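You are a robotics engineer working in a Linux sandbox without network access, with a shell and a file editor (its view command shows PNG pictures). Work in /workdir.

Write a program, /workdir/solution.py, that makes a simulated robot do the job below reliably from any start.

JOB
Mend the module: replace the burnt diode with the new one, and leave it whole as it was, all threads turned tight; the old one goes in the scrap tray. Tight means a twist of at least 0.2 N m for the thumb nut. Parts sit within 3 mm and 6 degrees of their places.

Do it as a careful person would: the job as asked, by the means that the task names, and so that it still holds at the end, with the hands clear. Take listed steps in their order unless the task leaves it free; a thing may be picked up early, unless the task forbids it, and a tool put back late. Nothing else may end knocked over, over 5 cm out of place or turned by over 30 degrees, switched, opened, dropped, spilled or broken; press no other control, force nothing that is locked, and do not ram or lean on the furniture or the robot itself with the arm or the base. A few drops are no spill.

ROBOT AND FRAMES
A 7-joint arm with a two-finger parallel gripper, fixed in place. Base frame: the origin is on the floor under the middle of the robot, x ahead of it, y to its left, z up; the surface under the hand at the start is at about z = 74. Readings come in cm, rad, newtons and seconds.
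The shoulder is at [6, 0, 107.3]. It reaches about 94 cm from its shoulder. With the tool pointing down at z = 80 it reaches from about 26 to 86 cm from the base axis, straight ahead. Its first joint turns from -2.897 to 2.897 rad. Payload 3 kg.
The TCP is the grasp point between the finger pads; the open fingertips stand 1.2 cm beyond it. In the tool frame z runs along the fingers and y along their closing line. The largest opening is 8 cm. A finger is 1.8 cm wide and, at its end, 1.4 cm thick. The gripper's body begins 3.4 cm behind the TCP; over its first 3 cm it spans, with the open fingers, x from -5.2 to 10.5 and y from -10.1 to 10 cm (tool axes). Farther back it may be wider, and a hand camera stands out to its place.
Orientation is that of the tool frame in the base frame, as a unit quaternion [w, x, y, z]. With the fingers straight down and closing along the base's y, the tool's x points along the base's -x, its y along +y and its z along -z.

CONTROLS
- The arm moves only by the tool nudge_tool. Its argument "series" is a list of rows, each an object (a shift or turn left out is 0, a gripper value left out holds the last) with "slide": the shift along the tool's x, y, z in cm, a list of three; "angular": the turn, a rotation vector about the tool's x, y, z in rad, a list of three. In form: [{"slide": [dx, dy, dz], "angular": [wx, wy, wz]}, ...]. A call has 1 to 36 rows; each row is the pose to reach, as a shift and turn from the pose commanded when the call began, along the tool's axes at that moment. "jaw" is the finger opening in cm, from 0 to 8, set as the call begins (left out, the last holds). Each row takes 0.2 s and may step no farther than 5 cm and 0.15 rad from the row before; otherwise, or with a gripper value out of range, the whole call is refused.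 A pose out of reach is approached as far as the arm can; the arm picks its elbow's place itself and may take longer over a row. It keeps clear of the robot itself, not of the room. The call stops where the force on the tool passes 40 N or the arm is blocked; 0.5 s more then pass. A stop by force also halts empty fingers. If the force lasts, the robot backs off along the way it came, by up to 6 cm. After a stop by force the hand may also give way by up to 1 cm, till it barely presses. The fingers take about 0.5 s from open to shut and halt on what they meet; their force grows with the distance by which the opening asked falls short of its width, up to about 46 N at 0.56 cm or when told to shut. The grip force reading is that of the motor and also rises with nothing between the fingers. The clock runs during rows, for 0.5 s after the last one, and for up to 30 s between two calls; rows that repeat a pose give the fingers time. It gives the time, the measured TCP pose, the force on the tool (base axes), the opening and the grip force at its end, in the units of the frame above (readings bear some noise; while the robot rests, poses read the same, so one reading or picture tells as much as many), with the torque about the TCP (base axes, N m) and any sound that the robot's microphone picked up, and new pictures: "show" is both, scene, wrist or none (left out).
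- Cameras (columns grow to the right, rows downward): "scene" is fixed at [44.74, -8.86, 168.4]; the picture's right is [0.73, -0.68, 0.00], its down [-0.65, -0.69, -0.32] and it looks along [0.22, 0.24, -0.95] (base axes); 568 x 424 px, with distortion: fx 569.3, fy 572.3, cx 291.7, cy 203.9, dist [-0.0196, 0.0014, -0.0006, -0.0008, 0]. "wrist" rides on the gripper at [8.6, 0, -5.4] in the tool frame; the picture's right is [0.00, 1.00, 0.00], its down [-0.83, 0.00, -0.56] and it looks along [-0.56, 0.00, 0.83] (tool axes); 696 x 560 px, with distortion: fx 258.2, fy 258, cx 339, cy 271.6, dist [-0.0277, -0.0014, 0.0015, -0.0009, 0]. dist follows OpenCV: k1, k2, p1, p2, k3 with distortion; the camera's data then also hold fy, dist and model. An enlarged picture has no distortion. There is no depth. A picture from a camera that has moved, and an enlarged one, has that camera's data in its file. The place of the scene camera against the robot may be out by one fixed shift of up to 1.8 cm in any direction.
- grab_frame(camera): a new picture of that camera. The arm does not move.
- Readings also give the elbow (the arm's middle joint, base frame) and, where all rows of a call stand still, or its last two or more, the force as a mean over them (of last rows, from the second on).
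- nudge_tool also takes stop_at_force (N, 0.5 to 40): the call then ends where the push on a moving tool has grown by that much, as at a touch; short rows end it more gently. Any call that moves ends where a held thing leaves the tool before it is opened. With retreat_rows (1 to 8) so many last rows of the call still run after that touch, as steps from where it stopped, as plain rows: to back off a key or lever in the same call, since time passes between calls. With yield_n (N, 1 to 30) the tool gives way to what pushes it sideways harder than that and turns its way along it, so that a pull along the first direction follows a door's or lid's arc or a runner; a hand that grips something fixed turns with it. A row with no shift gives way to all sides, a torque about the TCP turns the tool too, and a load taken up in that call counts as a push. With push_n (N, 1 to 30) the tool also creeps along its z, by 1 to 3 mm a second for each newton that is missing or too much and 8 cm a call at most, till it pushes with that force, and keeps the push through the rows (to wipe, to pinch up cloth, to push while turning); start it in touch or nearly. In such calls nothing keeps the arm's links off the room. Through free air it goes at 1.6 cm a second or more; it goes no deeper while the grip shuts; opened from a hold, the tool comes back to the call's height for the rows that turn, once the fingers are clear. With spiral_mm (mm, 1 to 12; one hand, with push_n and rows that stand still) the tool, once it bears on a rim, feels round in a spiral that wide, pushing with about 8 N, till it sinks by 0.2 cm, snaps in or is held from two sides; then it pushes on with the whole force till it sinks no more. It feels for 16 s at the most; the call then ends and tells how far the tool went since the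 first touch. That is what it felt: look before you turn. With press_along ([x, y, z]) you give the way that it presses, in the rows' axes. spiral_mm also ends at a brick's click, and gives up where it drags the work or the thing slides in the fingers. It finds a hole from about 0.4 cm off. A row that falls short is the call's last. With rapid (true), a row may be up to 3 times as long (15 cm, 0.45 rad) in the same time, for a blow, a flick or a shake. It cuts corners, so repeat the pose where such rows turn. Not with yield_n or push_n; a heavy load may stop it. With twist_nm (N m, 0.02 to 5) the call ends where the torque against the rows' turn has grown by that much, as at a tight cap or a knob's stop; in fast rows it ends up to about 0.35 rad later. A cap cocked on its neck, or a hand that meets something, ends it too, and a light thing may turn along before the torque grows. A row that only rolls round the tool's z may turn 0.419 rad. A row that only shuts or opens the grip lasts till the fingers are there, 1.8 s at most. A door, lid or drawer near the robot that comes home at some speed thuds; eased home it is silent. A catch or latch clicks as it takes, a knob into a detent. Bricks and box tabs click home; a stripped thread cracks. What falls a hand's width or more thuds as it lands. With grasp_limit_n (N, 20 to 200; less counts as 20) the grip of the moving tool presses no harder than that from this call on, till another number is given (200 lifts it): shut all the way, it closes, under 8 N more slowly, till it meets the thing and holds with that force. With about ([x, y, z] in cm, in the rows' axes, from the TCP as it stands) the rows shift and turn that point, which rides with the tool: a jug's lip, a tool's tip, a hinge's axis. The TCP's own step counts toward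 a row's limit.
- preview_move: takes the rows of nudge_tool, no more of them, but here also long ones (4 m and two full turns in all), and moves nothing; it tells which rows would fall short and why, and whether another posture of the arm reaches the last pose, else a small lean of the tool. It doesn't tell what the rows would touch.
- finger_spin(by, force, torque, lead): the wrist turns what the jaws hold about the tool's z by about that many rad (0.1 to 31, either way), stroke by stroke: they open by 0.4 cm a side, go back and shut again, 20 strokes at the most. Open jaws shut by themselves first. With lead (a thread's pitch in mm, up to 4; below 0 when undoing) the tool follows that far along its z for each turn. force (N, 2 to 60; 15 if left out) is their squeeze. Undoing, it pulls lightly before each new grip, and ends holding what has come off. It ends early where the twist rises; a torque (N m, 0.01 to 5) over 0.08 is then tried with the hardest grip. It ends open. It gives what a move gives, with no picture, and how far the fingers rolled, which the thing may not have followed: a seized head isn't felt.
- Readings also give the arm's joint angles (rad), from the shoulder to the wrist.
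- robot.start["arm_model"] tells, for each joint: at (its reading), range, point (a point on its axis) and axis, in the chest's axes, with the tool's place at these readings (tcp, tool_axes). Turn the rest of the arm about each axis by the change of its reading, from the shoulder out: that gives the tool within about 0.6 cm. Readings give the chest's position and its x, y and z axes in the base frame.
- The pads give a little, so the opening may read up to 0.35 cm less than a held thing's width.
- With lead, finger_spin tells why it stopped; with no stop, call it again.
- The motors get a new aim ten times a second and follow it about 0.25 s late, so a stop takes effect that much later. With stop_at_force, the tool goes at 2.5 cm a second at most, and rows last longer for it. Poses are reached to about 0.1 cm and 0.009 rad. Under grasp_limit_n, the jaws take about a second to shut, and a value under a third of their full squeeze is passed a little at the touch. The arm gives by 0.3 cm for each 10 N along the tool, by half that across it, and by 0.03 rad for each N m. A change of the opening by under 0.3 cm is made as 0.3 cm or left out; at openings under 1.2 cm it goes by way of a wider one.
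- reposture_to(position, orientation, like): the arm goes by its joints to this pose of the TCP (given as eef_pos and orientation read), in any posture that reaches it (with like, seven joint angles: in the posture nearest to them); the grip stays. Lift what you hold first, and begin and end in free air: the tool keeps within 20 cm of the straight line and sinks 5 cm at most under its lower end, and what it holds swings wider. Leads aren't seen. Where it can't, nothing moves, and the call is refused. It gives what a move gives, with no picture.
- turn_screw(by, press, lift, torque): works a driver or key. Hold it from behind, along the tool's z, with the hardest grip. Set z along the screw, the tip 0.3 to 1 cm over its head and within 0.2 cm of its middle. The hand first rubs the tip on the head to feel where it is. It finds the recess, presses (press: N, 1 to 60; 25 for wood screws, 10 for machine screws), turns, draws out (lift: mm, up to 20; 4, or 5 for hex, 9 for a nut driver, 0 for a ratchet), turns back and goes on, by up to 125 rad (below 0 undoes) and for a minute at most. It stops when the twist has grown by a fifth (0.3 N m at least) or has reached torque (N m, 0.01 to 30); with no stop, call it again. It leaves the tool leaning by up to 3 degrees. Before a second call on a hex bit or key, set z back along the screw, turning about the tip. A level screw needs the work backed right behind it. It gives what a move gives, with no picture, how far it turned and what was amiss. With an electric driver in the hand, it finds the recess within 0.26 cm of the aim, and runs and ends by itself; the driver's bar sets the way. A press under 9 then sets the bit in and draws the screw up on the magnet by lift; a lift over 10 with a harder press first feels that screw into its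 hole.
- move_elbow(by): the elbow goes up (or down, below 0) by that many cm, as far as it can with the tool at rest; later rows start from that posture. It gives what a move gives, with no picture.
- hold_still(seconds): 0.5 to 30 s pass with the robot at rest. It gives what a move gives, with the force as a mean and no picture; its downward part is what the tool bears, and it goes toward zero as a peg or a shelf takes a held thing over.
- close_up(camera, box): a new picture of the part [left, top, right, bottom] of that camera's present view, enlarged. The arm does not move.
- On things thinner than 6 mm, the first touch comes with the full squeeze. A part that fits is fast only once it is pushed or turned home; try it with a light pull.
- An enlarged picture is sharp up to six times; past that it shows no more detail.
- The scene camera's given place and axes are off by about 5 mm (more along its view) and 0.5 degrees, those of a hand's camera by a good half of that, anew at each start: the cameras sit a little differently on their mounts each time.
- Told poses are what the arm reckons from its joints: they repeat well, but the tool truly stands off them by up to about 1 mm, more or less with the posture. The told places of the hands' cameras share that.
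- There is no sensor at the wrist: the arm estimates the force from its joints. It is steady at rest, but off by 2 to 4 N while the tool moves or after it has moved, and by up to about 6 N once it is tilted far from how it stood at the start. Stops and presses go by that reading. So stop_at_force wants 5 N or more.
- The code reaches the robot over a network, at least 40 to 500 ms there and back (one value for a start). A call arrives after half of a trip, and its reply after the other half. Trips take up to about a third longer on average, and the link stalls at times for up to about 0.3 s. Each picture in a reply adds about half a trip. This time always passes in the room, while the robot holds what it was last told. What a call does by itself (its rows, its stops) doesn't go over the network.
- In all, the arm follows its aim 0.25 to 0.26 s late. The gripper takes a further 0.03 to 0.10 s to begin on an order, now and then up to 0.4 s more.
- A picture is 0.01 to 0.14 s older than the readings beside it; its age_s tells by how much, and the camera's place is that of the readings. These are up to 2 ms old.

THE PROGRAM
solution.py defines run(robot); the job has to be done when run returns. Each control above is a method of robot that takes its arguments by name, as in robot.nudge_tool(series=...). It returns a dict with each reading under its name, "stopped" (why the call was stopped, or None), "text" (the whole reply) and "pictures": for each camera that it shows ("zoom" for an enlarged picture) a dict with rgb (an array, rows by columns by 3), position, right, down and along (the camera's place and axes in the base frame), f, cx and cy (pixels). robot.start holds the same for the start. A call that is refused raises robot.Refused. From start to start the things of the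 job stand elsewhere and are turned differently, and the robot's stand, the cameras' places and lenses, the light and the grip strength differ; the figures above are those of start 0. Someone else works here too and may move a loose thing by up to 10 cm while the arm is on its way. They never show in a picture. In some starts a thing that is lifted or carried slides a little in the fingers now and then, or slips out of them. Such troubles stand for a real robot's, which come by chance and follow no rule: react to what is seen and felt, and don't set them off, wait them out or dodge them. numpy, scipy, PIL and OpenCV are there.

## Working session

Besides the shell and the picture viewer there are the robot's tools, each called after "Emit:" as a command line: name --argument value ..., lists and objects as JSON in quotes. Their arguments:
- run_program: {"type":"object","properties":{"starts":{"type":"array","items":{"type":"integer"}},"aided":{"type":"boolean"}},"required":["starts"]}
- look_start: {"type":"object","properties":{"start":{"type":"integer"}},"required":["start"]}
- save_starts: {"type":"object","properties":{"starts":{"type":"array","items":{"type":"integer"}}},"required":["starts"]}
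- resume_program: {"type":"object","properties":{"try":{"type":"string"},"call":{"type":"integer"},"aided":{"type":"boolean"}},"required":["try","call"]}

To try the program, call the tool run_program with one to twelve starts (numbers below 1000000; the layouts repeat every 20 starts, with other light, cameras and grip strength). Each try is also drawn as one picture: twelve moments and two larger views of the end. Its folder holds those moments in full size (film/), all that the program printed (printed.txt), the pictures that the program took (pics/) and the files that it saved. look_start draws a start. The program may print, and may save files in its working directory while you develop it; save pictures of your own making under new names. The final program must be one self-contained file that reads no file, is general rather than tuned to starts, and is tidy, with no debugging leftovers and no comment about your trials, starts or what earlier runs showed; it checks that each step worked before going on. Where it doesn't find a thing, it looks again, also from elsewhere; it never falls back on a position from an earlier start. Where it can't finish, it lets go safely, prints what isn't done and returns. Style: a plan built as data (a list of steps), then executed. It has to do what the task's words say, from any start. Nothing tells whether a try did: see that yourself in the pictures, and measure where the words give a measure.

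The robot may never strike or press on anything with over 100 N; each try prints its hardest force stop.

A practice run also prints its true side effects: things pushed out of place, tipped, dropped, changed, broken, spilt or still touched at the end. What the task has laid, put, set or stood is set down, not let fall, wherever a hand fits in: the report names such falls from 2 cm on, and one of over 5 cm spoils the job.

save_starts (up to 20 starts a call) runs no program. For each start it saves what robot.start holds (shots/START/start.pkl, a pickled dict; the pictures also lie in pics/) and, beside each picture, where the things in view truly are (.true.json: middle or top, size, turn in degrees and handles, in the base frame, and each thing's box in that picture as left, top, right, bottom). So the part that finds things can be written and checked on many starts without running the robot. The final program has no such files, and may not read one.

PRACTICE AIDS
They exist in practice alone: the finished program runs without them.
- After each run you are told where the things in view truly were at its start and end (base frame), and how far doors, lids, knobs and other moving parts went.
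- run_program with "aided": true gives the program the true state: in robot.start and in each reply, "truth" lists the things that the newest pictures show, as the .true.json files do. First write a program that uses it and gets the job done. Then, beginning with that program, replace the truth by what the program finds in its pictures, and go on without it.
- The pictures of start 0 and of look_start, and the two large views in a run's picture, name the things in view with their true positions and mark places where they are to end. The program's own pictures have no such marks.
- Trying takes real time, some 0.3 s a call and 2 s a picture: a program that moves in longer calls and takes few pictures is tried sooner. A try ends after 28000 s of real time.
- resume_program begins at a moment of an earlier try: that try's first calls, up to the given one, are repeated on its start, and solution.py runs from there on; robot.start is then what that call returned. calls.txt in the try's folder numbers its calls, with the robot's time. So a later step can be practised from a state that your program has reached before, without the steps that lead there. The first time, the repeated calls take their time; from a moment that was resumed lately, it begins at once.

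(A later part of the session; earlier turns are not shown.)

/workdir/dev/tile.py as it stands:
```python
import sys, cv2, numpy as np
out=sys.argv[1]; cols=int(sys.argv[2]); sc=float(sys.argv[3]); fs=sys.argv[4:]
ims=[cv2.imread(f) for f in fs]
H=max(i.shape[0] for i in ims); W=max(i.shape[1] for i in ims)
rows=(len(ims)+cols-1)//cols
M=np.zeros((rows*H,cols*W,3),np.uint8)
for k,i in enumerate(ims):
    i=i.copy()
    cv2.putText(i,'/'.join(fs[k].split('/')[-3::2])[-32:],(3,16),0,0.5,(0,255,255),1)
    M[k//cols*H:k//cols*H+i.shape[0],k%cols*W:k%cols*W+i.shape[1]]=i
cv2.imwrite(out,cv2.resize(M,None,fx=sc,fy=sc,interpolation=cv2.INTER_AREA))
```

```bash
cd /workdir; d=$(ls -d runs/* | tail -1); echo $d; grep -v '^$' $d/printed.txt | sed 's/stop None //; s/  */ /g' | cut -c1-250 | grep -v '^roll\|^jaw 3.6\|^jaw 2.3' | head -150 | cut -c1-210
```

```text
runs/006_start0
go [63.1 10. 82. ] err [ 0.02 0.01 -0.05] [-0.002 0.004 -0.001] F [-1.6, 1.1, 0.3] T [0.03, -0.1, -0.03] w 2.42 0.0 t 341.6
go [63.1 10. 77.7] err [0.02 0.05 0.04] [0.003 0. 0.003] F [-1.5, 0.8, 0.7] T [0.06, -0.18, -0.01] w 2.42 0.1 t 343.9
go [63.1 10. 77.7] err [-0.05 0. 0.04] [ 0.004 -0.001 0.003] F [-1.5, 0.8, 0.6] T [-0.08, -0.2, -0.1] w 2.42 0.0 t 344.8
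jaw 0 p [63.04 10.01 77.76] F [-1.6, 0.2, 1.2] T [0.15, -0.17, 0.0] w 1.13 46.4 t 346.0
go [63.1 10. 77.85] err [-0.04 0.02 -0.09] [-0.006 -0. 0.004] F [-2.9, 2.3, 0.5] T [0.07, -0.11, 0.0] w 1.13 45.9 t 347.0
go [63.1 10. 78. ] err [-0.01 -0.01 -0.18] [-0.007 -0.002 0.003] F [-2.2, 2.1, -5.4] T [0.1, -0.09, 0.05] w 1.13 46.5 t 347.8
go [63.1 10. 78.15] err [ 0.1 -0.06 0.36] [0.006 0. 0.003] F [-4.4, -0.3, 1.2] T [0.01, 0.16, -0.07] w 1.13 46.6 t 348.7
go [63.1 10. 78.3] err [ 0.12 -0.02 0.14] [ 0.007 0.002 -0.006] F [-2.8, -1.3, 3.4] T [0.09, -0.16, -0.03] w 1.13 46.1 t 349.5
go [63.1 10. 78.45] err [ 0.13 -0.02 -0.01] [0.003 0. 0.006] F [-0.1, -1.5, 3.5] T [0.18, -0.24, -0.06] w 1.13 45.7 t 350.4
go [63.1 10. 78.6] err [0.09 0.01 0.03] [ 0. 0. -0.003] F [3.3, 0.6, 1.4] T [0.01, -0.25, -0.01] w 1.13 46.0 t 351.2
 upturned module [63.2, 9.9, 77.1] [34.0, 24.0, 6.3] -84.0 0 [74.0, 80.3]
 burnt diode [63.2, 10.0, 77.3] [1.8, 1.2, 2.7] -84.0 1 [76.0, 78.7]
go [63.1 10. 83. ] err [-0.35 0.01 -0.34] [-0.011 -0.001 -0.003] F [-0.9, -0.2, -0.6] T [0.19, -0.09, -0.06] w 1.13 46.1 t 352.5
go [63.1 10. 84. ] err [ 0.04 0. -0.01] [ 0.004 -0.004 -0.003] F [-1.6, -0.2, 0.3] T [0.12, -0.15, 0.04] w 1.13 46.0 t 356.5
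go [ 63.8 -17.2 84. ] err [-0.15 0.07 -0.08] [-0.002 -0.002 0.003] F [-2.1, 1.8, -0.8] T [-0.08, -0.16, -0.04] w 1.13 46.0 t 359.3
go [ 63.8 -17.2 78. ] err [ 0.02 -0.04 0. ] [ 0.002 0. -0. ] F [-1.9, -0.2, 1.2] T [0.16, -0.26, -0.12] w 1.13 46.1 t 360.4
go [ 63.8 -17.2 76. ] err [-0.05 -0.01 1.04] [-0.002 -0. 0. ] F [-0.7, 0.7, 1.2] T [0.08, -0.02, -0.06] w 1.13 45.9 stop stopped in row 6: the force on the tool changed by as much a t 362.3
jaw 3 p [ 63.76 -17.2 77.03] F [-0.6, 0.8, 0.5] T [0.08, -0.03, -0.06] w 3.0 0.0 t 363.3
go [ 63.8 -17.2 86. ] err [ 0.03 0. -0.03] [0. 0. 0.] F [-0.4, 0.2, -0.3] T [0.12, -0.13, -0.12] w 3.0 0.1 t 364.7
 burnt diode [63.7, -17.3, 75.7] [1.8, 1.2, 2.7] -174.0 0 [74.4, 77.1]
go [70.5 41.1 86. ] err [ 0.14 -0.06 0.11] [-0.005 0.002 0.008] F [-0.8, -0.1, 1.0] T [0.1, -0.1, 0.07] w 3.0 0.0 t 369.6
go [70.5 41.1 80. ] err [0.03 0.01 0.02] [ 0.002 0.001 -0.002] F [-1.9, 0.8, 1.2] T [0.04, -0.24, -0.05] w 3.0 0.1 t 370.8
go [70.5 41.1 80. ] err [-0.04 0. -0.05] [-0.006 0.002 -0.003] F [-1.5, -0.2, 0.3] T [0.16, -0.1, -0.03] w 3.0 0.2 t 374.5
go [70.5 41.1 80. ] err [ 0.04 -0.04 -0.02] [ 0. 0.004 -0. ] F [-2.1, 1.6, -0.3] T [0.01, -0.25, -0.13] w 3.0 0.2 t 378.2
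go [70.5 41.1 76.6] err [ 0.02 -0.03 0.04] [ 0.001 -0.002 0.001] F [-0.1, 0.0, -0.1] T [0.13, 0.1, 0.01] w 3.0 0.1 t 379.6
go [70.5 41.1 76.6] err [-0.01 -0.01 0.03] [ 0.001 -0.002 0.001] F [-0.2, 0.3, -0.2] T [0.08, 0.1, -0.03] w 3.0 0.1 t 380.4
jaw 0 p [70.51 41.11 76.6 ] F [0.1, 0.5, 2.0] T [0.08, 0.09, -0.01] w 1.13 46.1 t 381.7
 diode [70.5, 41.1, 75.3] [1.8, 1.2, 2.7] -135.0 0 [74.0, 76.7]
go [70.5 41.1 84. ] err [-0.02 0.06 0. ] [-0.003 0.001 0. ] F [-1.1, 0.4, 0.4] T [0.05, -0.08, -0.07] w 1.13 46.0 t 383.1
go [63.1 10. 84. ] err [-0.04 0. 0.05] [ 0.004 0.002 -0.001] F [-0.9, 0.6, 1.3] T [0.09, -0.1, -0.03] w 1.13 45.6 t 386.2
go [63.1 10. 79.2] err [ 0.12 -0.05 0.08] [ 0.004 0.002 -0. ] F [-1.2, 0.1, 2.3] T [0.18, -0.09, 0.03] w 1.13 46.4 t 387.9
go [63.1 10. 79.2] err [-0.04 0.05 -0.04] [-0.011 0.002 -0. ] F [-0.7, 0.4, 1.4] T [0.1, -0.14, -0.12] w 1.13 46.3 t 388.7
 diode [62.9, 12.6, 76.5] [1.8, 1.2, 2.7] -84.0 0 [75.1, 77.8]
 diode [63.1, 10.0, 77.9] [1.8, 1.2, 2.7] -84.0 1 [76.5, 79.3]
 diode [63.5, 7.2, 76.5] [1.8, 1.2, 2.7] -84.0 0 [75.1, 77.8]
go [63.1 10. 77.2] err [-0.01 0.06 1.41] [-0.009 0.002 -0. ] F [-0.4, 1.5, 2.2] T [0.05, 0.01, -0.04] w 1.13 45.2 stop stopped in row 5: the force on the tool changed by as much a t 390.9
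 diode [62.9, 12.6, 76.5] [1.8, 1.2, 2.7] -84.0 0 [75.1, 77.8]
 diode [63.1, 10.0, 77.4] [1.8, 1.2, 2.7] -84.0 1 [76.0, 78.7]
 diode [63.5, 7.2, 76.5] [1.8, 1.2, 2.7] -84.0 0 [75.1, 77.8]
 >> ['heard: snap\nstopped in row 10: it sank and bears again, or is held from two sides; the commanded pose is now the measured one'] [63.18, 10.03, 77.7] [-1.8, -0.2, 2.1] [-0.01, -0.09, -0.01] 1.13 394.8
 diode [62.9, 12.6, 76.5] [1.8, 1.2, 2.7] -84.0 0 [75.1, 77.8]
 diode [63.2, 10.0, 76.5] [1.8, 1.2, 2.7] -84.0 1 [75.1, 77.8]
 diode [63.5, 7.2, 76.5] [1.8, 1.2, 2.7] -84.0 0 [75.1, 77.8]
jaw 2.4 p [63.17 10.03 77.69] F [-2.2, 0.5, 0.9] T [0.0, -0.09, -0.01] w 2.42 0.0 t 396.1
go [63.1 10. 84. ] err [ 0.01 -0.05 -0.04] [ 0.007 -0.001 -0.003] F [-0.9, 0.0, 0.0] T [0.04, -0.07, -0.08] w 2.42 0.1 t 397.4
 upturned module [63.2, 9.9, 77.1] [34.0, 24.0, 6.3] -84.0 0 [74.0, 80.3]
 diode [62.9, 12.6, 76.5] [1.8, 1.2, 2.7] -84.0 0 [75.1, 77.8]
 diode [63.2, 10.0, 76.5] [1.8, 1.2, 2.7] -84.0 1 [75.1, 77.8]
 diode [63.5, 7.2, 76.5] [1.8, 1.2, 2.7] -84.0 0 [75.1, 77.8]
go [ 73.248 -29.154 84. ] err [-0.178 -0.026 0.1 ] [-0.003 -0. -0. ] F [0.2, 0.6, -0.3] T [0.1, -0.03, 0.1] w 4.21 0.1 t 401.0
go [ 73.248 -29.154 75.3 ] err [-0.048 0.084 -0.06 ] [-0.004 -0.002 -0. ] F [-0.8, 0.9, 2.0] T [0.02, -0.25, -0.07] w 4.21 0.3 stop stopped in row 3: the force on the tool passed its limit at t 402.8
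jaw 0 p [ 73.23 -29.07 75.25] F [-1.3, 0.9, 1.0] T [-0.06, -0.18, -0.1] w 2.92 45.8 t 404.3
go [ 73.248 -29.154 83. ] err [ 0.012 -0.006 -0.06 ] [-0.004 -0.002 -0. ] F [-0.8, 0.4, 0.5] T [0.03, 0.05, 0.05] w 0.0 35.0 stop stopped in row 3: the held thing left the tool; the commande t 405.6
 heat sink [74.1, -29.1, 74.6] [12.0, 3.0, 1.2] -87.0 0 [74.0, 75.1]
go [63.1 10. 83. ] err [-0.06 0.02 -0.03] [-0. 0.003 0.001] F [-0.5, 1.0, 0.6] T [-0.03, -0.15, -0.04] w 0.0 35.0 t 409.5
go [63.1 10. 82. ] err [0. 0. 0.] [ 0. 0. -0.] F [-1.5, 0.1, 1.2] T [0.1, -0.19, -0.08] w 0.0 35.4 t 410.3
go [63.1 10. 82. ] err [ 0.01 -0.01 0.03] [0. 0. 0.001] F [-1.5, 0.1, 1.1] T [0.1, -0.18, -0.07] w 0.0 35.6 t 411.2
 heat sink [74.1, -29.1, 74.6] [12.0, 3.0, 1.2] -87.0 0 [74.0, 75.1]
go [63.1 10. 78.5] err [ 0.02 -0.01 0.51] [0. 0. 0.001] F [-1.5, 1.4, 1.5] T [-0.06, -0.1, -0.09] w 0.0 35.5 stop stopped in row 15: the force on the tool changed by as much t 415.0
 heat sink [74.1, -29.1, 74.6] [12.0, 3.0, 1.2] -87.0 0 [74.0, 75.1]
jaw 4.2 p [63.15 9.99 79.02] F [-1.1, 0.7, 0.9] T [-0.02, -0.11, -0.11] w 4.17 0.0 t 416.3
go [63.1 10. 84. ] err [-0.1 -0.03 -0.05] [ 0.003 0. -0.008] F [-1.2, 0.6, 0.6] T [0.13, -0.11, -0.03] w 4.17 0.1 t 417.3
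go [ 64.298 -30.094 84. ] err [-0.048 0.034 -0.03 ] [ 0. -0.006 0.006] F [-2.0, 1.8, 0.4] T [0.0, -0.15, -0.21] w 6.98 0.1 t 420.7
go [ 64.298 -30.094 76.8 ] err [-0.038 -0.096 0. ] [ 0.004 0.002 -0.001] F [-2.0, 1.1, 1.2] T [-0.03, -0.2, -0.18] w 6.98 0.0 t 422.2
jaw 0 p [ 64.25 -30.14 76.78] F [-2.2, 0.3, 0.6] T [0.15, -0.22, -0.04] w 5.54 46.2 t 423.7
go [ 64.298 -30.094 84.5 ] err [-0.048 0.004 -0.05 ] [ 0. -0.003 -0.003] F [-0.8, 0.2, -2.1] T [0.15, 0.0, -0.16] w 5.54 46.0 t 425.0
 diode box lid [64.3, -30.2, 83.3] [13.6, 5.6, 3.2] -83.0 1 [81.7, 85.0]
go [63.1 10. 84.5] err [ 0.21 -0.04 0.11] [ 0. -0.003 -0.003] F [-1.5, -0.1, 0.1] T [0.13, -0.18, -0.06] w 5.54 46.2 t 428.9
go [63.1 10. 81. ] err [ 0.03 0.06 -0.05] [0.003 0.003 0.007] F [-1.3, 2.2, -0.3] T [-0.14, -0.16, -0.07] w 5.54 46.3 t 429.9
go [63.1 10. 81. ] err [-0.03 -0.04 0.03] [-0.003 -0.003 -0.003] F [-1.0, 0.5, -0.6] T [0.07, -0.04, 0.02] w 5.54 46.7 t 430.7
 diode box lid [63.1, 9.8, 79.9] [13.6, 5.6, 3.2] -83.0 1 [78.2, 81.5]
go [63.1 10. 78.5] err [ 0. -0.03 0.49] [ 0.003 0.003 -0. ] F [-0.6, 2.3, 2.9] T [-0.17, -0.05, -0.11] w 5.54 46.0 stop stopped in row 11: the force on the tool changed by as much t 433.7
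 diode box lid [63.1, 9.8, 77.8] [13.6, 5.6, 3.2] -84.0 0 [76.2, 79.4]
jaw 7 p [63.1 9.97 78.99] F [-0.5, 2.1, 2.4] T [-0.06, -0.04, -0.12] w 7.06 0.1 t 434.8
go [63.1 10. 84. ] err [0.01 0.03 0.03] [-0.003 -0.003 -0. ] F [-2.6, 0.7, -0.1] T [0.09, -0.29, -0.12] w 7.06 0.1 t 435.8
go [60.481 -3.347 84. ] err [-0.051 -0.053 -0.03 ] [ 0.006 0. -0.003] F [-1.6, 1.2, -0.1] T [-0.07, -0.14, -0.09] w 3.86 0.0 t 437.5
go [60.481 -3.347 76.1 ] err [ 0.009 -0.023 0.04 ] [-0.001 0.001 0.006] F [-0.4, 1.3, 1.7] T [0.08, 0.04, -0.2] w 3.86 0.1 t 438.7
go [60.481 -3.347 76.1 ] err [-0.011 -0.003 0.07 ] [0.001 0.001 0.003] F [-0.7, 0.8, 1.9] T [0.07, -0.02, -0.22] w 3.86 0.0 t 439.5
go [60.481 -3.347 83. ] err [-0.041 -0.013 0.03 ] [-0.001 0.001 0.003] F [-1.1, 0.7, 0.4] T [0.03, -0.07, 0.01] w 2.54 19.1 t 441.8
go [62.577 14.973 83. ] err [0.103 0.037 0.06 ] [ 0.004 -0.001 0.006] F [-1.6, -0.7, 0.5] T [0.19, -0.12, -0.03] w 2.54 19.2 t 443.9
go [62.577 14.973 82.3 ] err [-0.057 0.037 -0.03 ] [-0.001 0.001 -0.003] F [-2.5, 1.1, -0.5] T [-0.09, -0.25, -0.03] w 2.54 18.9 t 444.7
go [62.577 14.973 81. ] err [-0.017 -0.003 0.42 ] [-0.001 0.001 -0.003] F [-1.9, 0.4, 2.5] T [0.04, -0.13, -0.11] w 2.54 19.1 stop stopped in row 7: the force on the tool changed by as much a t 446.6
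 thumb nut [62.6, 14.9, 80.7] [2.7, 2.6, 1.5] 60.0 0 [80.0, 81.5]
 thumb nut [68.4, -2.6, 75.3] [2.7, 2.6, 1.5] 60.0 0 [74.6, 76.1]
 >> ['stops so far: 1, the hardest at 40 N\nfingers rolled: 6.301\nstrokes: 3'] [62.54, 14.86, 81.36] [-1.9, 1.8, 0.6] [-0.17, -0.26, -0.01] 3.94 466.1
 upturned module [63.1, 9.9, 77.1] [34.0, 24.0, 6.3] -84.0 0 [74.0, 80.3]
 thumb nut [62.6, 14.8, 80.6] [2.7, 2.6, 1.5] 59.0 0 [79.9, 81.4]
 thumb nut [68.4, -2.7, 75.3] [2.7, 2.6, 1.5] 60.0 0 [74.6, 76.1]
 >> ['stops so far: 1, the hardest at 40 N\nfingers rolled: 16.406\nstrokes: 6'] [62.44, 14.78, 81.15] [-1.5, 0.0, -0.3] [0.11, -0.02, -0.12] 3.94 527.7
 upturned module [63.0, 9.8, 77.1] [34.0, 24.0, 6.3] -83.0 0 [74.0, 80.3]
 thumb nut [62.5, 14.8, 80.4] [2.7, 2.6, 1.5] -161.0 0 [79.6, 81.1]
 thumb nut [68.4, -2.7, 75.3] [2.7, 2.6, 1.5] 60.0 0 [74.6, 76.1]
 >> ['stops so far: 1, the hardest at 40 N\nfingers rolled: 15.533\nstrokes: 6'] [62.32, 14.72, 80.96] [-0.9, 0.2, 0.9] [0.12, -0.05, -0.06] 3.94 589.9
 upturned module [62.9, 9.7, 77.1] [34.0, 24.0, 6.3] -83.0 0 [74.0, 80.3]
 thumb nut [62.3, 14.7, 80.1] [2.7, 2.6, 1.5] 42.0 0 [79.4, 80.9]
 thumb nut [68.3, -2.8, 75.3] [2.7, 2.6, 1.5] 60.0 0 [74.6, 76.1]
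go [62.32 14.72 84.96] err [-0.01 -0.02 0.04] [-0.001 0.002 -0. ] F [-1.9, -0.7, -0.4] T [0.16, -0.16, 0.05] w 3.94 0.0 t 591.2
go [62.31 14.7 85. ] err [ 0.02 -0.03 -0.03] [ 0.013 0.007 -2.021] F [-1.1, -0.4, -0.4] T [0.26, -0.13, -0.03] w 3.94 0.1 t 593.9
go [68.437 -2.511 84. ] err [-6.167 17.091 0.98 ] [ 0.013 0.007 -2.019] F [-0.7, 1.1, 0.0] T [-0.01, -0.17, 0.05] w 3.94 0.0 t 594.9
go [68.437 -2.511 76.1 ] err [-6.167 17.091 8.87 ] [ 0.013 0.007 -2.019] F [-0.8, 1.1, 0.0] T [0.0, -0.18, 0.05] w 3.94 0.1 t 595.9
go [68.437 -2.511 76.1 ] err [-6.167 17.091 8.87 ] [ 0.013 0.007 -2.019] F [-0.7, 1.0, -0.1] T [0.01, -0.18, 0.05] w 3.94 0.1 t 596.9
go [68.437 -2.511 83. ] err [-6.127 17.061 1.97 ] [ 0.013 0.007 -2.019] F [-0.2, 0.3, 0.1] T [0.17, 0.04, -0.02] w 2.34 0.1 t 599.1
go [63.623 5.027 83. ] err [-1.313 9.533 1.97 ] [ 0.013 0.007 -2.019] F [-0.3, 0.3, 0.1] T [0.17, 0.04, -0.02] w 2.34 0.1 t 600.1
go [63.623 5.027 82.3 ] err [-1.313 9.523 2.67 ] [ 0.013 0.007 -2.019] F [-0.3, 0.3, 0.1] T [0.17, 0.04, -0.02] w 2.34 0.0 t 601.1
go [63.053 9.16 82.723] err [-0.743 5.39 2.247] [ 0.007 0.004 -1.143] F [-0.2, 0.3, 0.1] T [0.17, 0.03, -0.02] w 2.34 0.1 t 602.3
go [63.053 9.16 82.723] err [-0.743 5.39 2.247] [ 0.007 0.004 -1.143] F [-0.2, 0.3, 0.1] T [0.17, 0.04, -0.02] w 2.34 0.0 t 603.5
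go [63.053 9.16 82.723] err [-0.743 5.39 2.247] [ 0.007 0.004 -1.143] F [-0.3, 0.3, 0.2] T [0.17, 0.03, -0.02] w 2.34 0.0 t 604.7
go [63.053 9.16 82.723] err [-0.743 5.4 2.247] [ 0.007 0.004 -1.143] F [-0.2, 0.3, 0.1] T [0.17, 0.04, -0.02] w 2.34 0.0 t 605.9
go [63.053 9.164 82.723] err [-0.743 5.386 2.247] [ 0.007 0.004 -1.143] F [-0.3, 0.3, 0.1] T [0.17, 0.02, -0.02] w 2.34 0.0 t 607.1
go [63.053 9.16 82.723] err [-0.743 5.39 2.247] [ 0.007 0.004 -1.143] F [-0.3, 0.4, 0.1] T [0.16, 0.02, -0.02] w 2.34 0.1 t 608.4
go [63.053 9.16 82.723] err [-0.743 5.4 2.247] [ 0.007 0.004 -1.143] F [-0.3, 0.4, 0.1] T [0.16, 0.03, -0.01] w 2.34 0.1 t 609.5
go [63.053 9.164 82.723] err [-0.743 5.386 2.247] [ 0.007 0.004 -1.143] F [-0.2, 0.4, 0.1] T [0.16, 0.03, -0.02] w 2.34 0.0 t 610.7
go [63.053 9.16 82.723] err [-0.743 5.39 2.247] [ 0.007 0.004 -1.143] F [-0.3, 0.4, 0.1] T [0.16, 0.03, -0.02] w 2.34 0.0 t 611.9
go [63.053 9.16 82.723] err [-0.743 5.39 2.247] [ 0.007 0.004 -1.143] F [-0.3, 0.4, 0.1] T [0.16, 0.03, -0.02] w 2.34 0.1 t 613.1
go [63.053 9.16 82.723] err [-0.743 5.39 2.247] [ 0.007 0.004 -1.143] F [-0.2, 0.4, 0.0] T [0.16, 0.03, -0.02] w 2.34 0.0 t 614.3
go [63.053 9.16 82.723] err [-0.743 5.4 2.247] [ 0.007 0.004 -1.143] F [-0.2, 0.4, 0.1] T [0.16, 0.03, -0.02] w 2.34 0.1 t 615.5
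go [63.053 9.164 82.723] err [-0.743 5.386 2.247] [ 0.007 0.004 -1.143] F [-0.3, 0.4, 0.1] T [0.17, 0.03, -0.02] w 2.34 0.1 t 616.7
go [63.053 9.16 82.723] err [-0.743 5.39 2.247] [ 0.007 0.004 -1.143] F [-0.2, 0.4, 0.1] T [0.17, 0.04, -0.02] w 2.34 0.0 t 617.9
go [63.053 9.16 82.723] err [-0.743 5.4 2.247] [ 0.007 0.004 -1.143] F [-0.2, 0.4, 0.1] T [0.17, 0.04, -0.02] w 2.34 0.0 t 619.1
go [63.053 9.164 82.723] err [-0.743 5.386 2.247] [ 0.007 0.004 -1.143] F [-0.2, 0.4, 0.0] T [0.17, 0.04, -0.02] w 2.34 0.0 t 620.3
go [63.053 9.16 82.723] err [-0.743 5.39 2.247] [ 0.007 0.004 -1.143] F [-0.3, 0.4, 0.0] T [0.17, 0.04, -0.02] w 2.34 0.2 t 621.4
go [63.053 9.16 82.723] err [-0.743 5.39 2.247] [ 0.007 0.004 -1.143] F [-0.3, 0.3, 0.1] T [0.18, 0.04, -0.03] w 2.34 0.1 t 622.6
go [63.053 9.16 82.723] err [-0.743 5.4 2.247] [ 0.007 0.004 -1.143] F [-0.3, 0.3, 0.0] T [0.18, 0.03, -0.03] w 2.34 0.1 t 623.9
go [63.053 9.164 82.723] err [-0.743 5.386 2.247] [ 0.007 0.004 -1.143] F [-0.3, 0.4, 0.1] T [0.18, 0.03, -0.03] w 2.34 0.1 t 625.1
go [63.053 9.16 82.723] err [-0.743 5.39 2.247] [ 0.007 0.004 -1.143] F [-0.4, 0.4, 0.1] T [0.17, 0.03, -0.03] w 2.34 0.1 t 626.3
go [63.053 9.16 82.723] err [-0.743 5.39 2.247] [ 0.007 0.004 -1.143] F [-0.3, 0.3, 0.1] T [0.18, 0.03, -0.03] w 2.34 0.1 t 627.5
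go [63.053 9.16 82.723] err [-0.743 5.4 2.247] [ 0.007 0.004 -1.143] F [-0.3, 0.4, 0.1] T [0.17, 0.03, -0.04] w 2.34 0.1 t 628.7
go [63.053 9.164 82.723] err [-0.743 5.386 2.247] [ 0.007 0.004 -1.143] F [-0.3, 0.3, 0.0] T [0.18, 0.03, -0.03] w 2.34 0.0 t 629.9
go [63.053 9.16 82.723] err [-0.743 5.4 2.247] [ 0.007 0.004 -1.143] F [-0.4, 0.4, 0.1] T [0.18, 0.03, -0.03] w 2.34 0.0 t 631.0
go [63.053 9.164 82.723] err [-0.743 5.396 2.247] [ 0.007 0.004 -1.143] F [-0.3, 0.4, 0.0] T [0.18, 0.03, -0.03] w 2.34 0.2 t 632.2
go [63.053 9.164 82.723] err [-0.743 5.386 2.247] [ 0.007 0.004 -1.143] F [-0.4, 0.3, 0.0] T [0.19, 0.03, -0.04] w 2.34 0.1 t 633.5
go [63.053 9.16 82.723] err [-0.743 5.39 2.247] [ 0.007 0.004 -1.143] F [-0.3, 0.4, 0.0] T [0.19, 0.04, -0.04] w 2.34 0.1 t 634.7
go [63.053 9.16 82.723] err [-0.743 5.39 2.247] [ 0.007 0.004 -1.143] F [-0.3, 0.4, 0.0] T [0.18, 0.04, -0.04] w 2.34 0.0 t 635.9
go [63.053 9.16 82.723] err [-0.743 5.39 2.247] [ 0.007 0.004 -1.143] F [-0.4, 0.3, 0.0] T [0.19, 0.03, -0.04] w 2.34 0.0 t 637.1
go [63.053 9.16 82.723] err [-0.743 5.4 2.247] [ 0.007 0.004 -1.143] F [-0.3, 0.3, 0.0] T [0.2, 0.03, -0.05] w 2.34 0.1 t 638.3
go [63.053 9.164 82.723] err [-0.743 5.386 2.247] [ 0.007 0.004 -1.143] F [-0.3, 0.3, 0.0] T [0.19, 0.04, -0.05] w 2.34 0.1 t 639.5
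go [63.053 9.16 82.723] err [-0.743 5.39 2.247] [ 0.007 0.004 -1.143] F [-0.4, 0.3, 0.0] T [0.19, 0.03, -0.05] w 2.34 0.1 t 640.8
go [63.053 9.16 82.723] err [-0.743 5.39 2.247] [ 0.007 0.004 -1.143] F [-0.3, 0.3, 0.0] T [0.19, 0.04, -0.05] w 2.34 0.1 t 641.9
go [63.053 9.16 82.723] err [-0.743 5.4 2.247] [ 0.007 0.004 -1.143] F [-0.4, 0.3, 0.0] T [0.2, 0.03, -0.05] w 2.34 0.0 t 643.1
go [63.053 9.164 82.723] err [-0.743 5.386 2.247] [ 0.007 0.004 -1.143] F [-0.4, 0.3, 0.0] T [0.2, 0.03, -0.05] w 2.34 0.0 t 644.3
go [63.053 9.16 82.723] err [-0.743 5.39 2.247] [ 0.007 0.004 -1.143] F [-0.4, 0.3, 0.0] T [0.2, 0.03, -0.04] w 2.34 0.1 t 645.5
go [63.053 9.16 82.723] err [-0.743 5.39 2.247] [ 0.007 0.004 -1.143] F [-0.4, 0.3, 0.0] T [0.2, 0.02, -0.04] w 2.34 0.0 t 646.7
go [63.053 9.16 82.723] err [-0.743 5.4 2.247] [ 0.007 0.004 -1.143] F [-0.4, 0.3, 0.0] T [0.2, 0.03, -0.06] w 2.34 0.0 t 647.9
go [63.053 9.164 82.723] err [-0.743 5.386 2.247] [ 0.007 0.004 -1.143] F [-0.5, 0.4, 0.0] T [0.18, 0.02, -0.05] w 2.34 0.0 t 649.1
go [63.053 9.16 82.723] err [-0.743 5.39 2.247] [ 0.007 0.004 -1.143] F [-0.4, 0.4, 0.0] T [0.18, 0.03, -0.05] w 2.34 0.0 t 650.3
go [63.053 9.16 82.723] err [-0.743 5.4 2.247] [ 0.007 0.004 -1.143] F [-0.5, 0.4, 0.0] T [0.18, 0.01, -0.05] w 2.34 0.0 t 651.5
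go [63.053 9.164 82.723] err [-0.743 5.386 2.247] [ 0.007 0.004 -1.143] F [-0.4, 0.4, 0.0] T [0.17, 0.02, -0.05] w 2.34 0.1 t 652.7
go [63.053 9.16 82.723] err [-0.743 5.4 2.247] [ 0.007 0.004 -1.143] F [-0.4, 0.4, 0.0] T [0.18, 0.01, -0.04] w 2.34 0.0 t 654.0
go [63.053 9.164 82.723] err [-0.743 5.386 2.247] [ 0.007 0.004 -1.143] F [-0.4, 0.4, 0.0] T [0.17, 0.02, -0.04] w 2.34 0.2 t 655.1
go [63.053 9.16 82.723] err [-0.743 5.39 2.247] [ 0.007 0.004 -1.143] F [-0.4, 0.4, 0.0] T [0.18, 0.02, -0.05] w 2.34 0.0 t 656.4
```

```bash
cd /workdir; d=runs/006_start0/pics; ls $d | grep zoom.png | tr '\n' ' '; python3 dev/tile.py dev/t.png 4 0.68 $(ls $d/*zoom.png | tail -n 14 | grep -v '^$' | head -14 | sed -n '1,10p;13,14p')
```

```text
252_zoom.png 257_zoom.png 268_zoom.png 269_zoom.png 271_zoom.png 281_zoom.png 283_zoom.png 287_zoom.png 291_zoom.png 295_zoom.png 302_zoom.png 307_zoom.png 312_zoom.png 323_zoom.png 328_zoom.png 
```

View /workdir/dev/t.png

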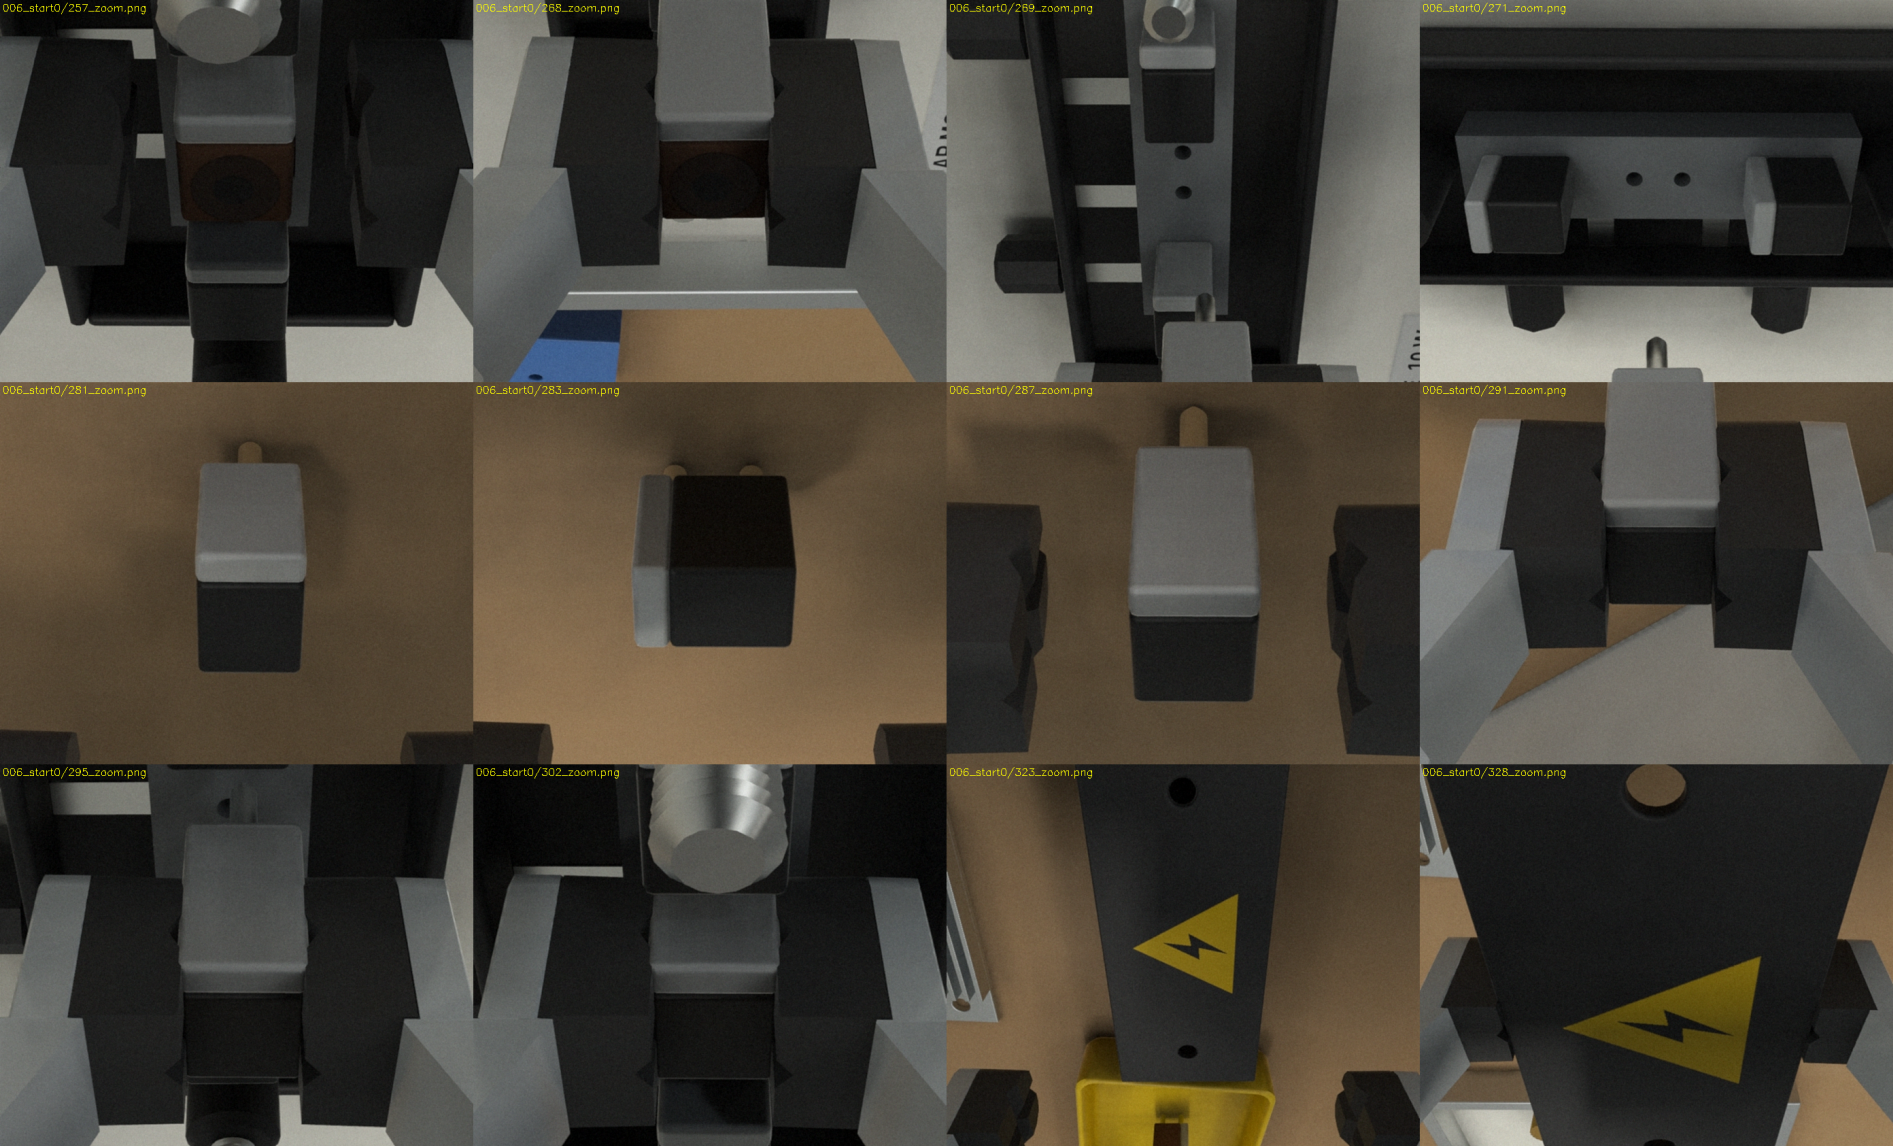

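```bash
cd /workdir; ls runs/005_start3/pics | head -12 | tr '\n' ' '; cat > dev/c1.py <<'E'
import pickle, json, numpy as np, cv2
from scipy.spatial.transform import Rotation as Rot
np.set_printoptions(precision=3, suppress=True, linewidth=200)
def proj(p,P):
    v=np.array([p['right'],p['down'],p['along']])@(np.array(P)-p['position']); x,y=v[:2]/v[2]
    k1,k2,p1,p2,_=p['dist']; r=x*x+y*y; g=1+k1*r+k2*r*r
    return np.array([p['cx']+p['f']*(x*g+2*p1*x*y+p2*(r+2*x*x)),p['cy']+p['fy']*(y*g+p1*(r+2*y*y)+2*p2*x*y)])
def col(p,uv,r=1):
    u,v=np.round(uv).astype(int); c=p['rgb'][v-r:v+r+1,u-r:u+r+1].reshape(-1,3).mean(0); return c
for s in range(20):
    d=pickle.load(open(f'shots/{s}/start.pkl','rb')); w=d['pictures']['wrist']; sc=d['pictures']['scene']
    q=d['orientation']; R=Rot.from_quat(q[1:]+q[:1]).as_matrix()
    A=np.array([w['right'],w['down'],w['along']])@R
    A0=np.array([[0,1,0],[-.829,0,-.559],[-.559,0,.829]])
    t=json.load(open(f'shots/{s}/pics/000_scene.true.json'))['things']; m=t[0]; a=np.radians(m['yaw']); U=np.array([np.cos(a),np.sin(a),0]); V=np.array([-U[1],U[0],0]); O=np.array(m['centre'])*[1,1,0]
    print(s,R.T@(w['position']-np.array(d['eef_pos'])),np.degrees(Rot.from_matrix(A0.T@A).as_rotvec()),w['f'],w['cx'],w['cy'],sc['f'],'white',col(sc,proj(sc,O-11*U+[0,0,74.6])).round(),'table',col(sc,proj(sc,O-10*U-14*V+[0,0,74])).round(),'hand',col(w,[340,520],5).round())
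E
python3 dev/c1.py
```

```text
000_scene.json 000_scene.png 000_wrist.json 000_wrist.png 003_zoom.json 003_zoom.png 006_zoom.json 006_zoom.png 008_zoom.json 008_zoom.png 010_zoom.json 010_zoom.png 0 [ 8.65  0.04 -5.46] [-0.087  0.203  0.158] 258.2 339.0 271.6 569.3 white [175. 165. 152.] table [125.  96.  69.] hand [122. 124. 124.]
1 [ 8.64  0.06 -5.48] [ 0.065  0.253 -0.08 ] 258.2 339.0 271.6 429.6 white [152. 153. 148.] table [111.  92.  69.] hand [108. 108. 107.]
2 [ 8.62 -0.08 -5.48] [-0.028  0.146  0.07 ] 258.2 339.0 271.6 403.9 white [217. 220. 222.] table [145. 123.  98.] hand [139. 142. 145.]
3 [ 8.65   0.047 -5.51 ] [ 0.045  0.208 -0.035] 258.2 339.0 271.6 482.1 white [168. 163. 157.] table [104.  84.  64.] hand [106. 107. 108.]
4 [ 8.67  0.03 -5.45] [-0.005  0.203  0.027] 258.2 339.0 271.6 569.3 white [181. 183. 176.] table [121. 100.  75.] hand [116. 121. 124.]
5 [ 8.55   0.037 -5.47 ] [ 0.057  0.257 -0.035] 258.2 339.0 271.6 568.6 white [165. 163. 152.] table [116.  94.  68.] hand [113. 119. 117.]
6 [ 8.64  -0.107 -5.52 ] [ 0.105  0.162 -0.013] 258.2 339.0 271.6 569.3 white [168. 174. 175.] table [129. 111.  88.] hand [150. 155. 164.]
7 [ 8.56 -0.02 -5.48] [-0.049  0.18  -0.045] 258.2 339.0 271.6 531.5 white [190. 182. 163.] table [241. 232. 218.] hand [88. 89. 87.]
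8 [ 8.71 -0.06 -5.49] [-0.011  0.278 -0.013] 258.2 339.0 271.6 569.3 white [204. 208. 199.] table [137. 115.  86.] hand [172. 163. 153.]
9 [ 8.61  0.07 -5.48] [0.014 0.27  0.039] 258.2 339.0 271.6 509.3 white [189. 186. 183.] table [129. 104.  79.] hand [94. 95. 99.]
10 [ 8.59  -0.057 -5.46 ] [0.038 0.27  0.084] 258.2 339.0 271.6 398.1 white [224. 214. 209.] table [153. 121.  93.] hand [113. 121. 131.]
11 [ 8.61  -0.077 -5.45 ] [0.006 0.297 0.066] 258.2 339.0 271.6 439.6 white [226. 200. 184.] table [136.  99.  71.] hand [114. 115. 114.]
12 [ 8.56  0.06 -5.52] [ 0.004  0.245 -0.034] 258.2 339.0 271.6 429.9 white [164. 163. 153.] table [116.  96.  69.] hand [108. 105. 100.]
13 [ 8.65  -0.081 -5.48 ] [ 0.025  0.208 -0.057] 258.2 339.0 271.6 515.2 white [169. 165. 154.] table [124.  99.  72.] hand [132. 125. 116.]
14 [ 8.651  0.03  -5.463] [-0.003  0.275  0.062] 258.2 339.0 271.6 486.6 white [187. 185. 179.] table [135. 109.  82.] hand [181. 173. 170.]
15 [ 8.56 -0.04 -5.45] [0.05  0.154 0.033] 258.2 339.0 271.6 569.3 white [173. 167. 152.] table [126. 100.  70.] hand [152. 143. 130.]
16 [ 8.56  -0.041 -5.45 ] [ 0.041  0.241 -0.019] 258.2 339.0 271.6 525.4 white [180. 174. 166.] table [128. 101.  74.] hand [91. 93. 95.]
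17 [ 8.63 -0.03 -5.46] [0.006 0.249 0.033] 258.2 339.0 271.6 569.3 white [216. 217. 212.] table [152. 129.  99.] hand [101. 104. 108.]
18 [ 8.68  0.08 -5.47] [-0.     0.203  0.022] 258.2 339.0 271.6 392.1 white [184. 186. 195.] table [133. 111.  91.] hand [132. 141. 154.]
19 [ 8.59  -0.093 -5.47 ] [-0.132  0.216 -0.011] 258.2 339.0 271.6 540.5 white [164. 163. 152.] table [110.  90.  65.] hand [103. 104.  99.]
```

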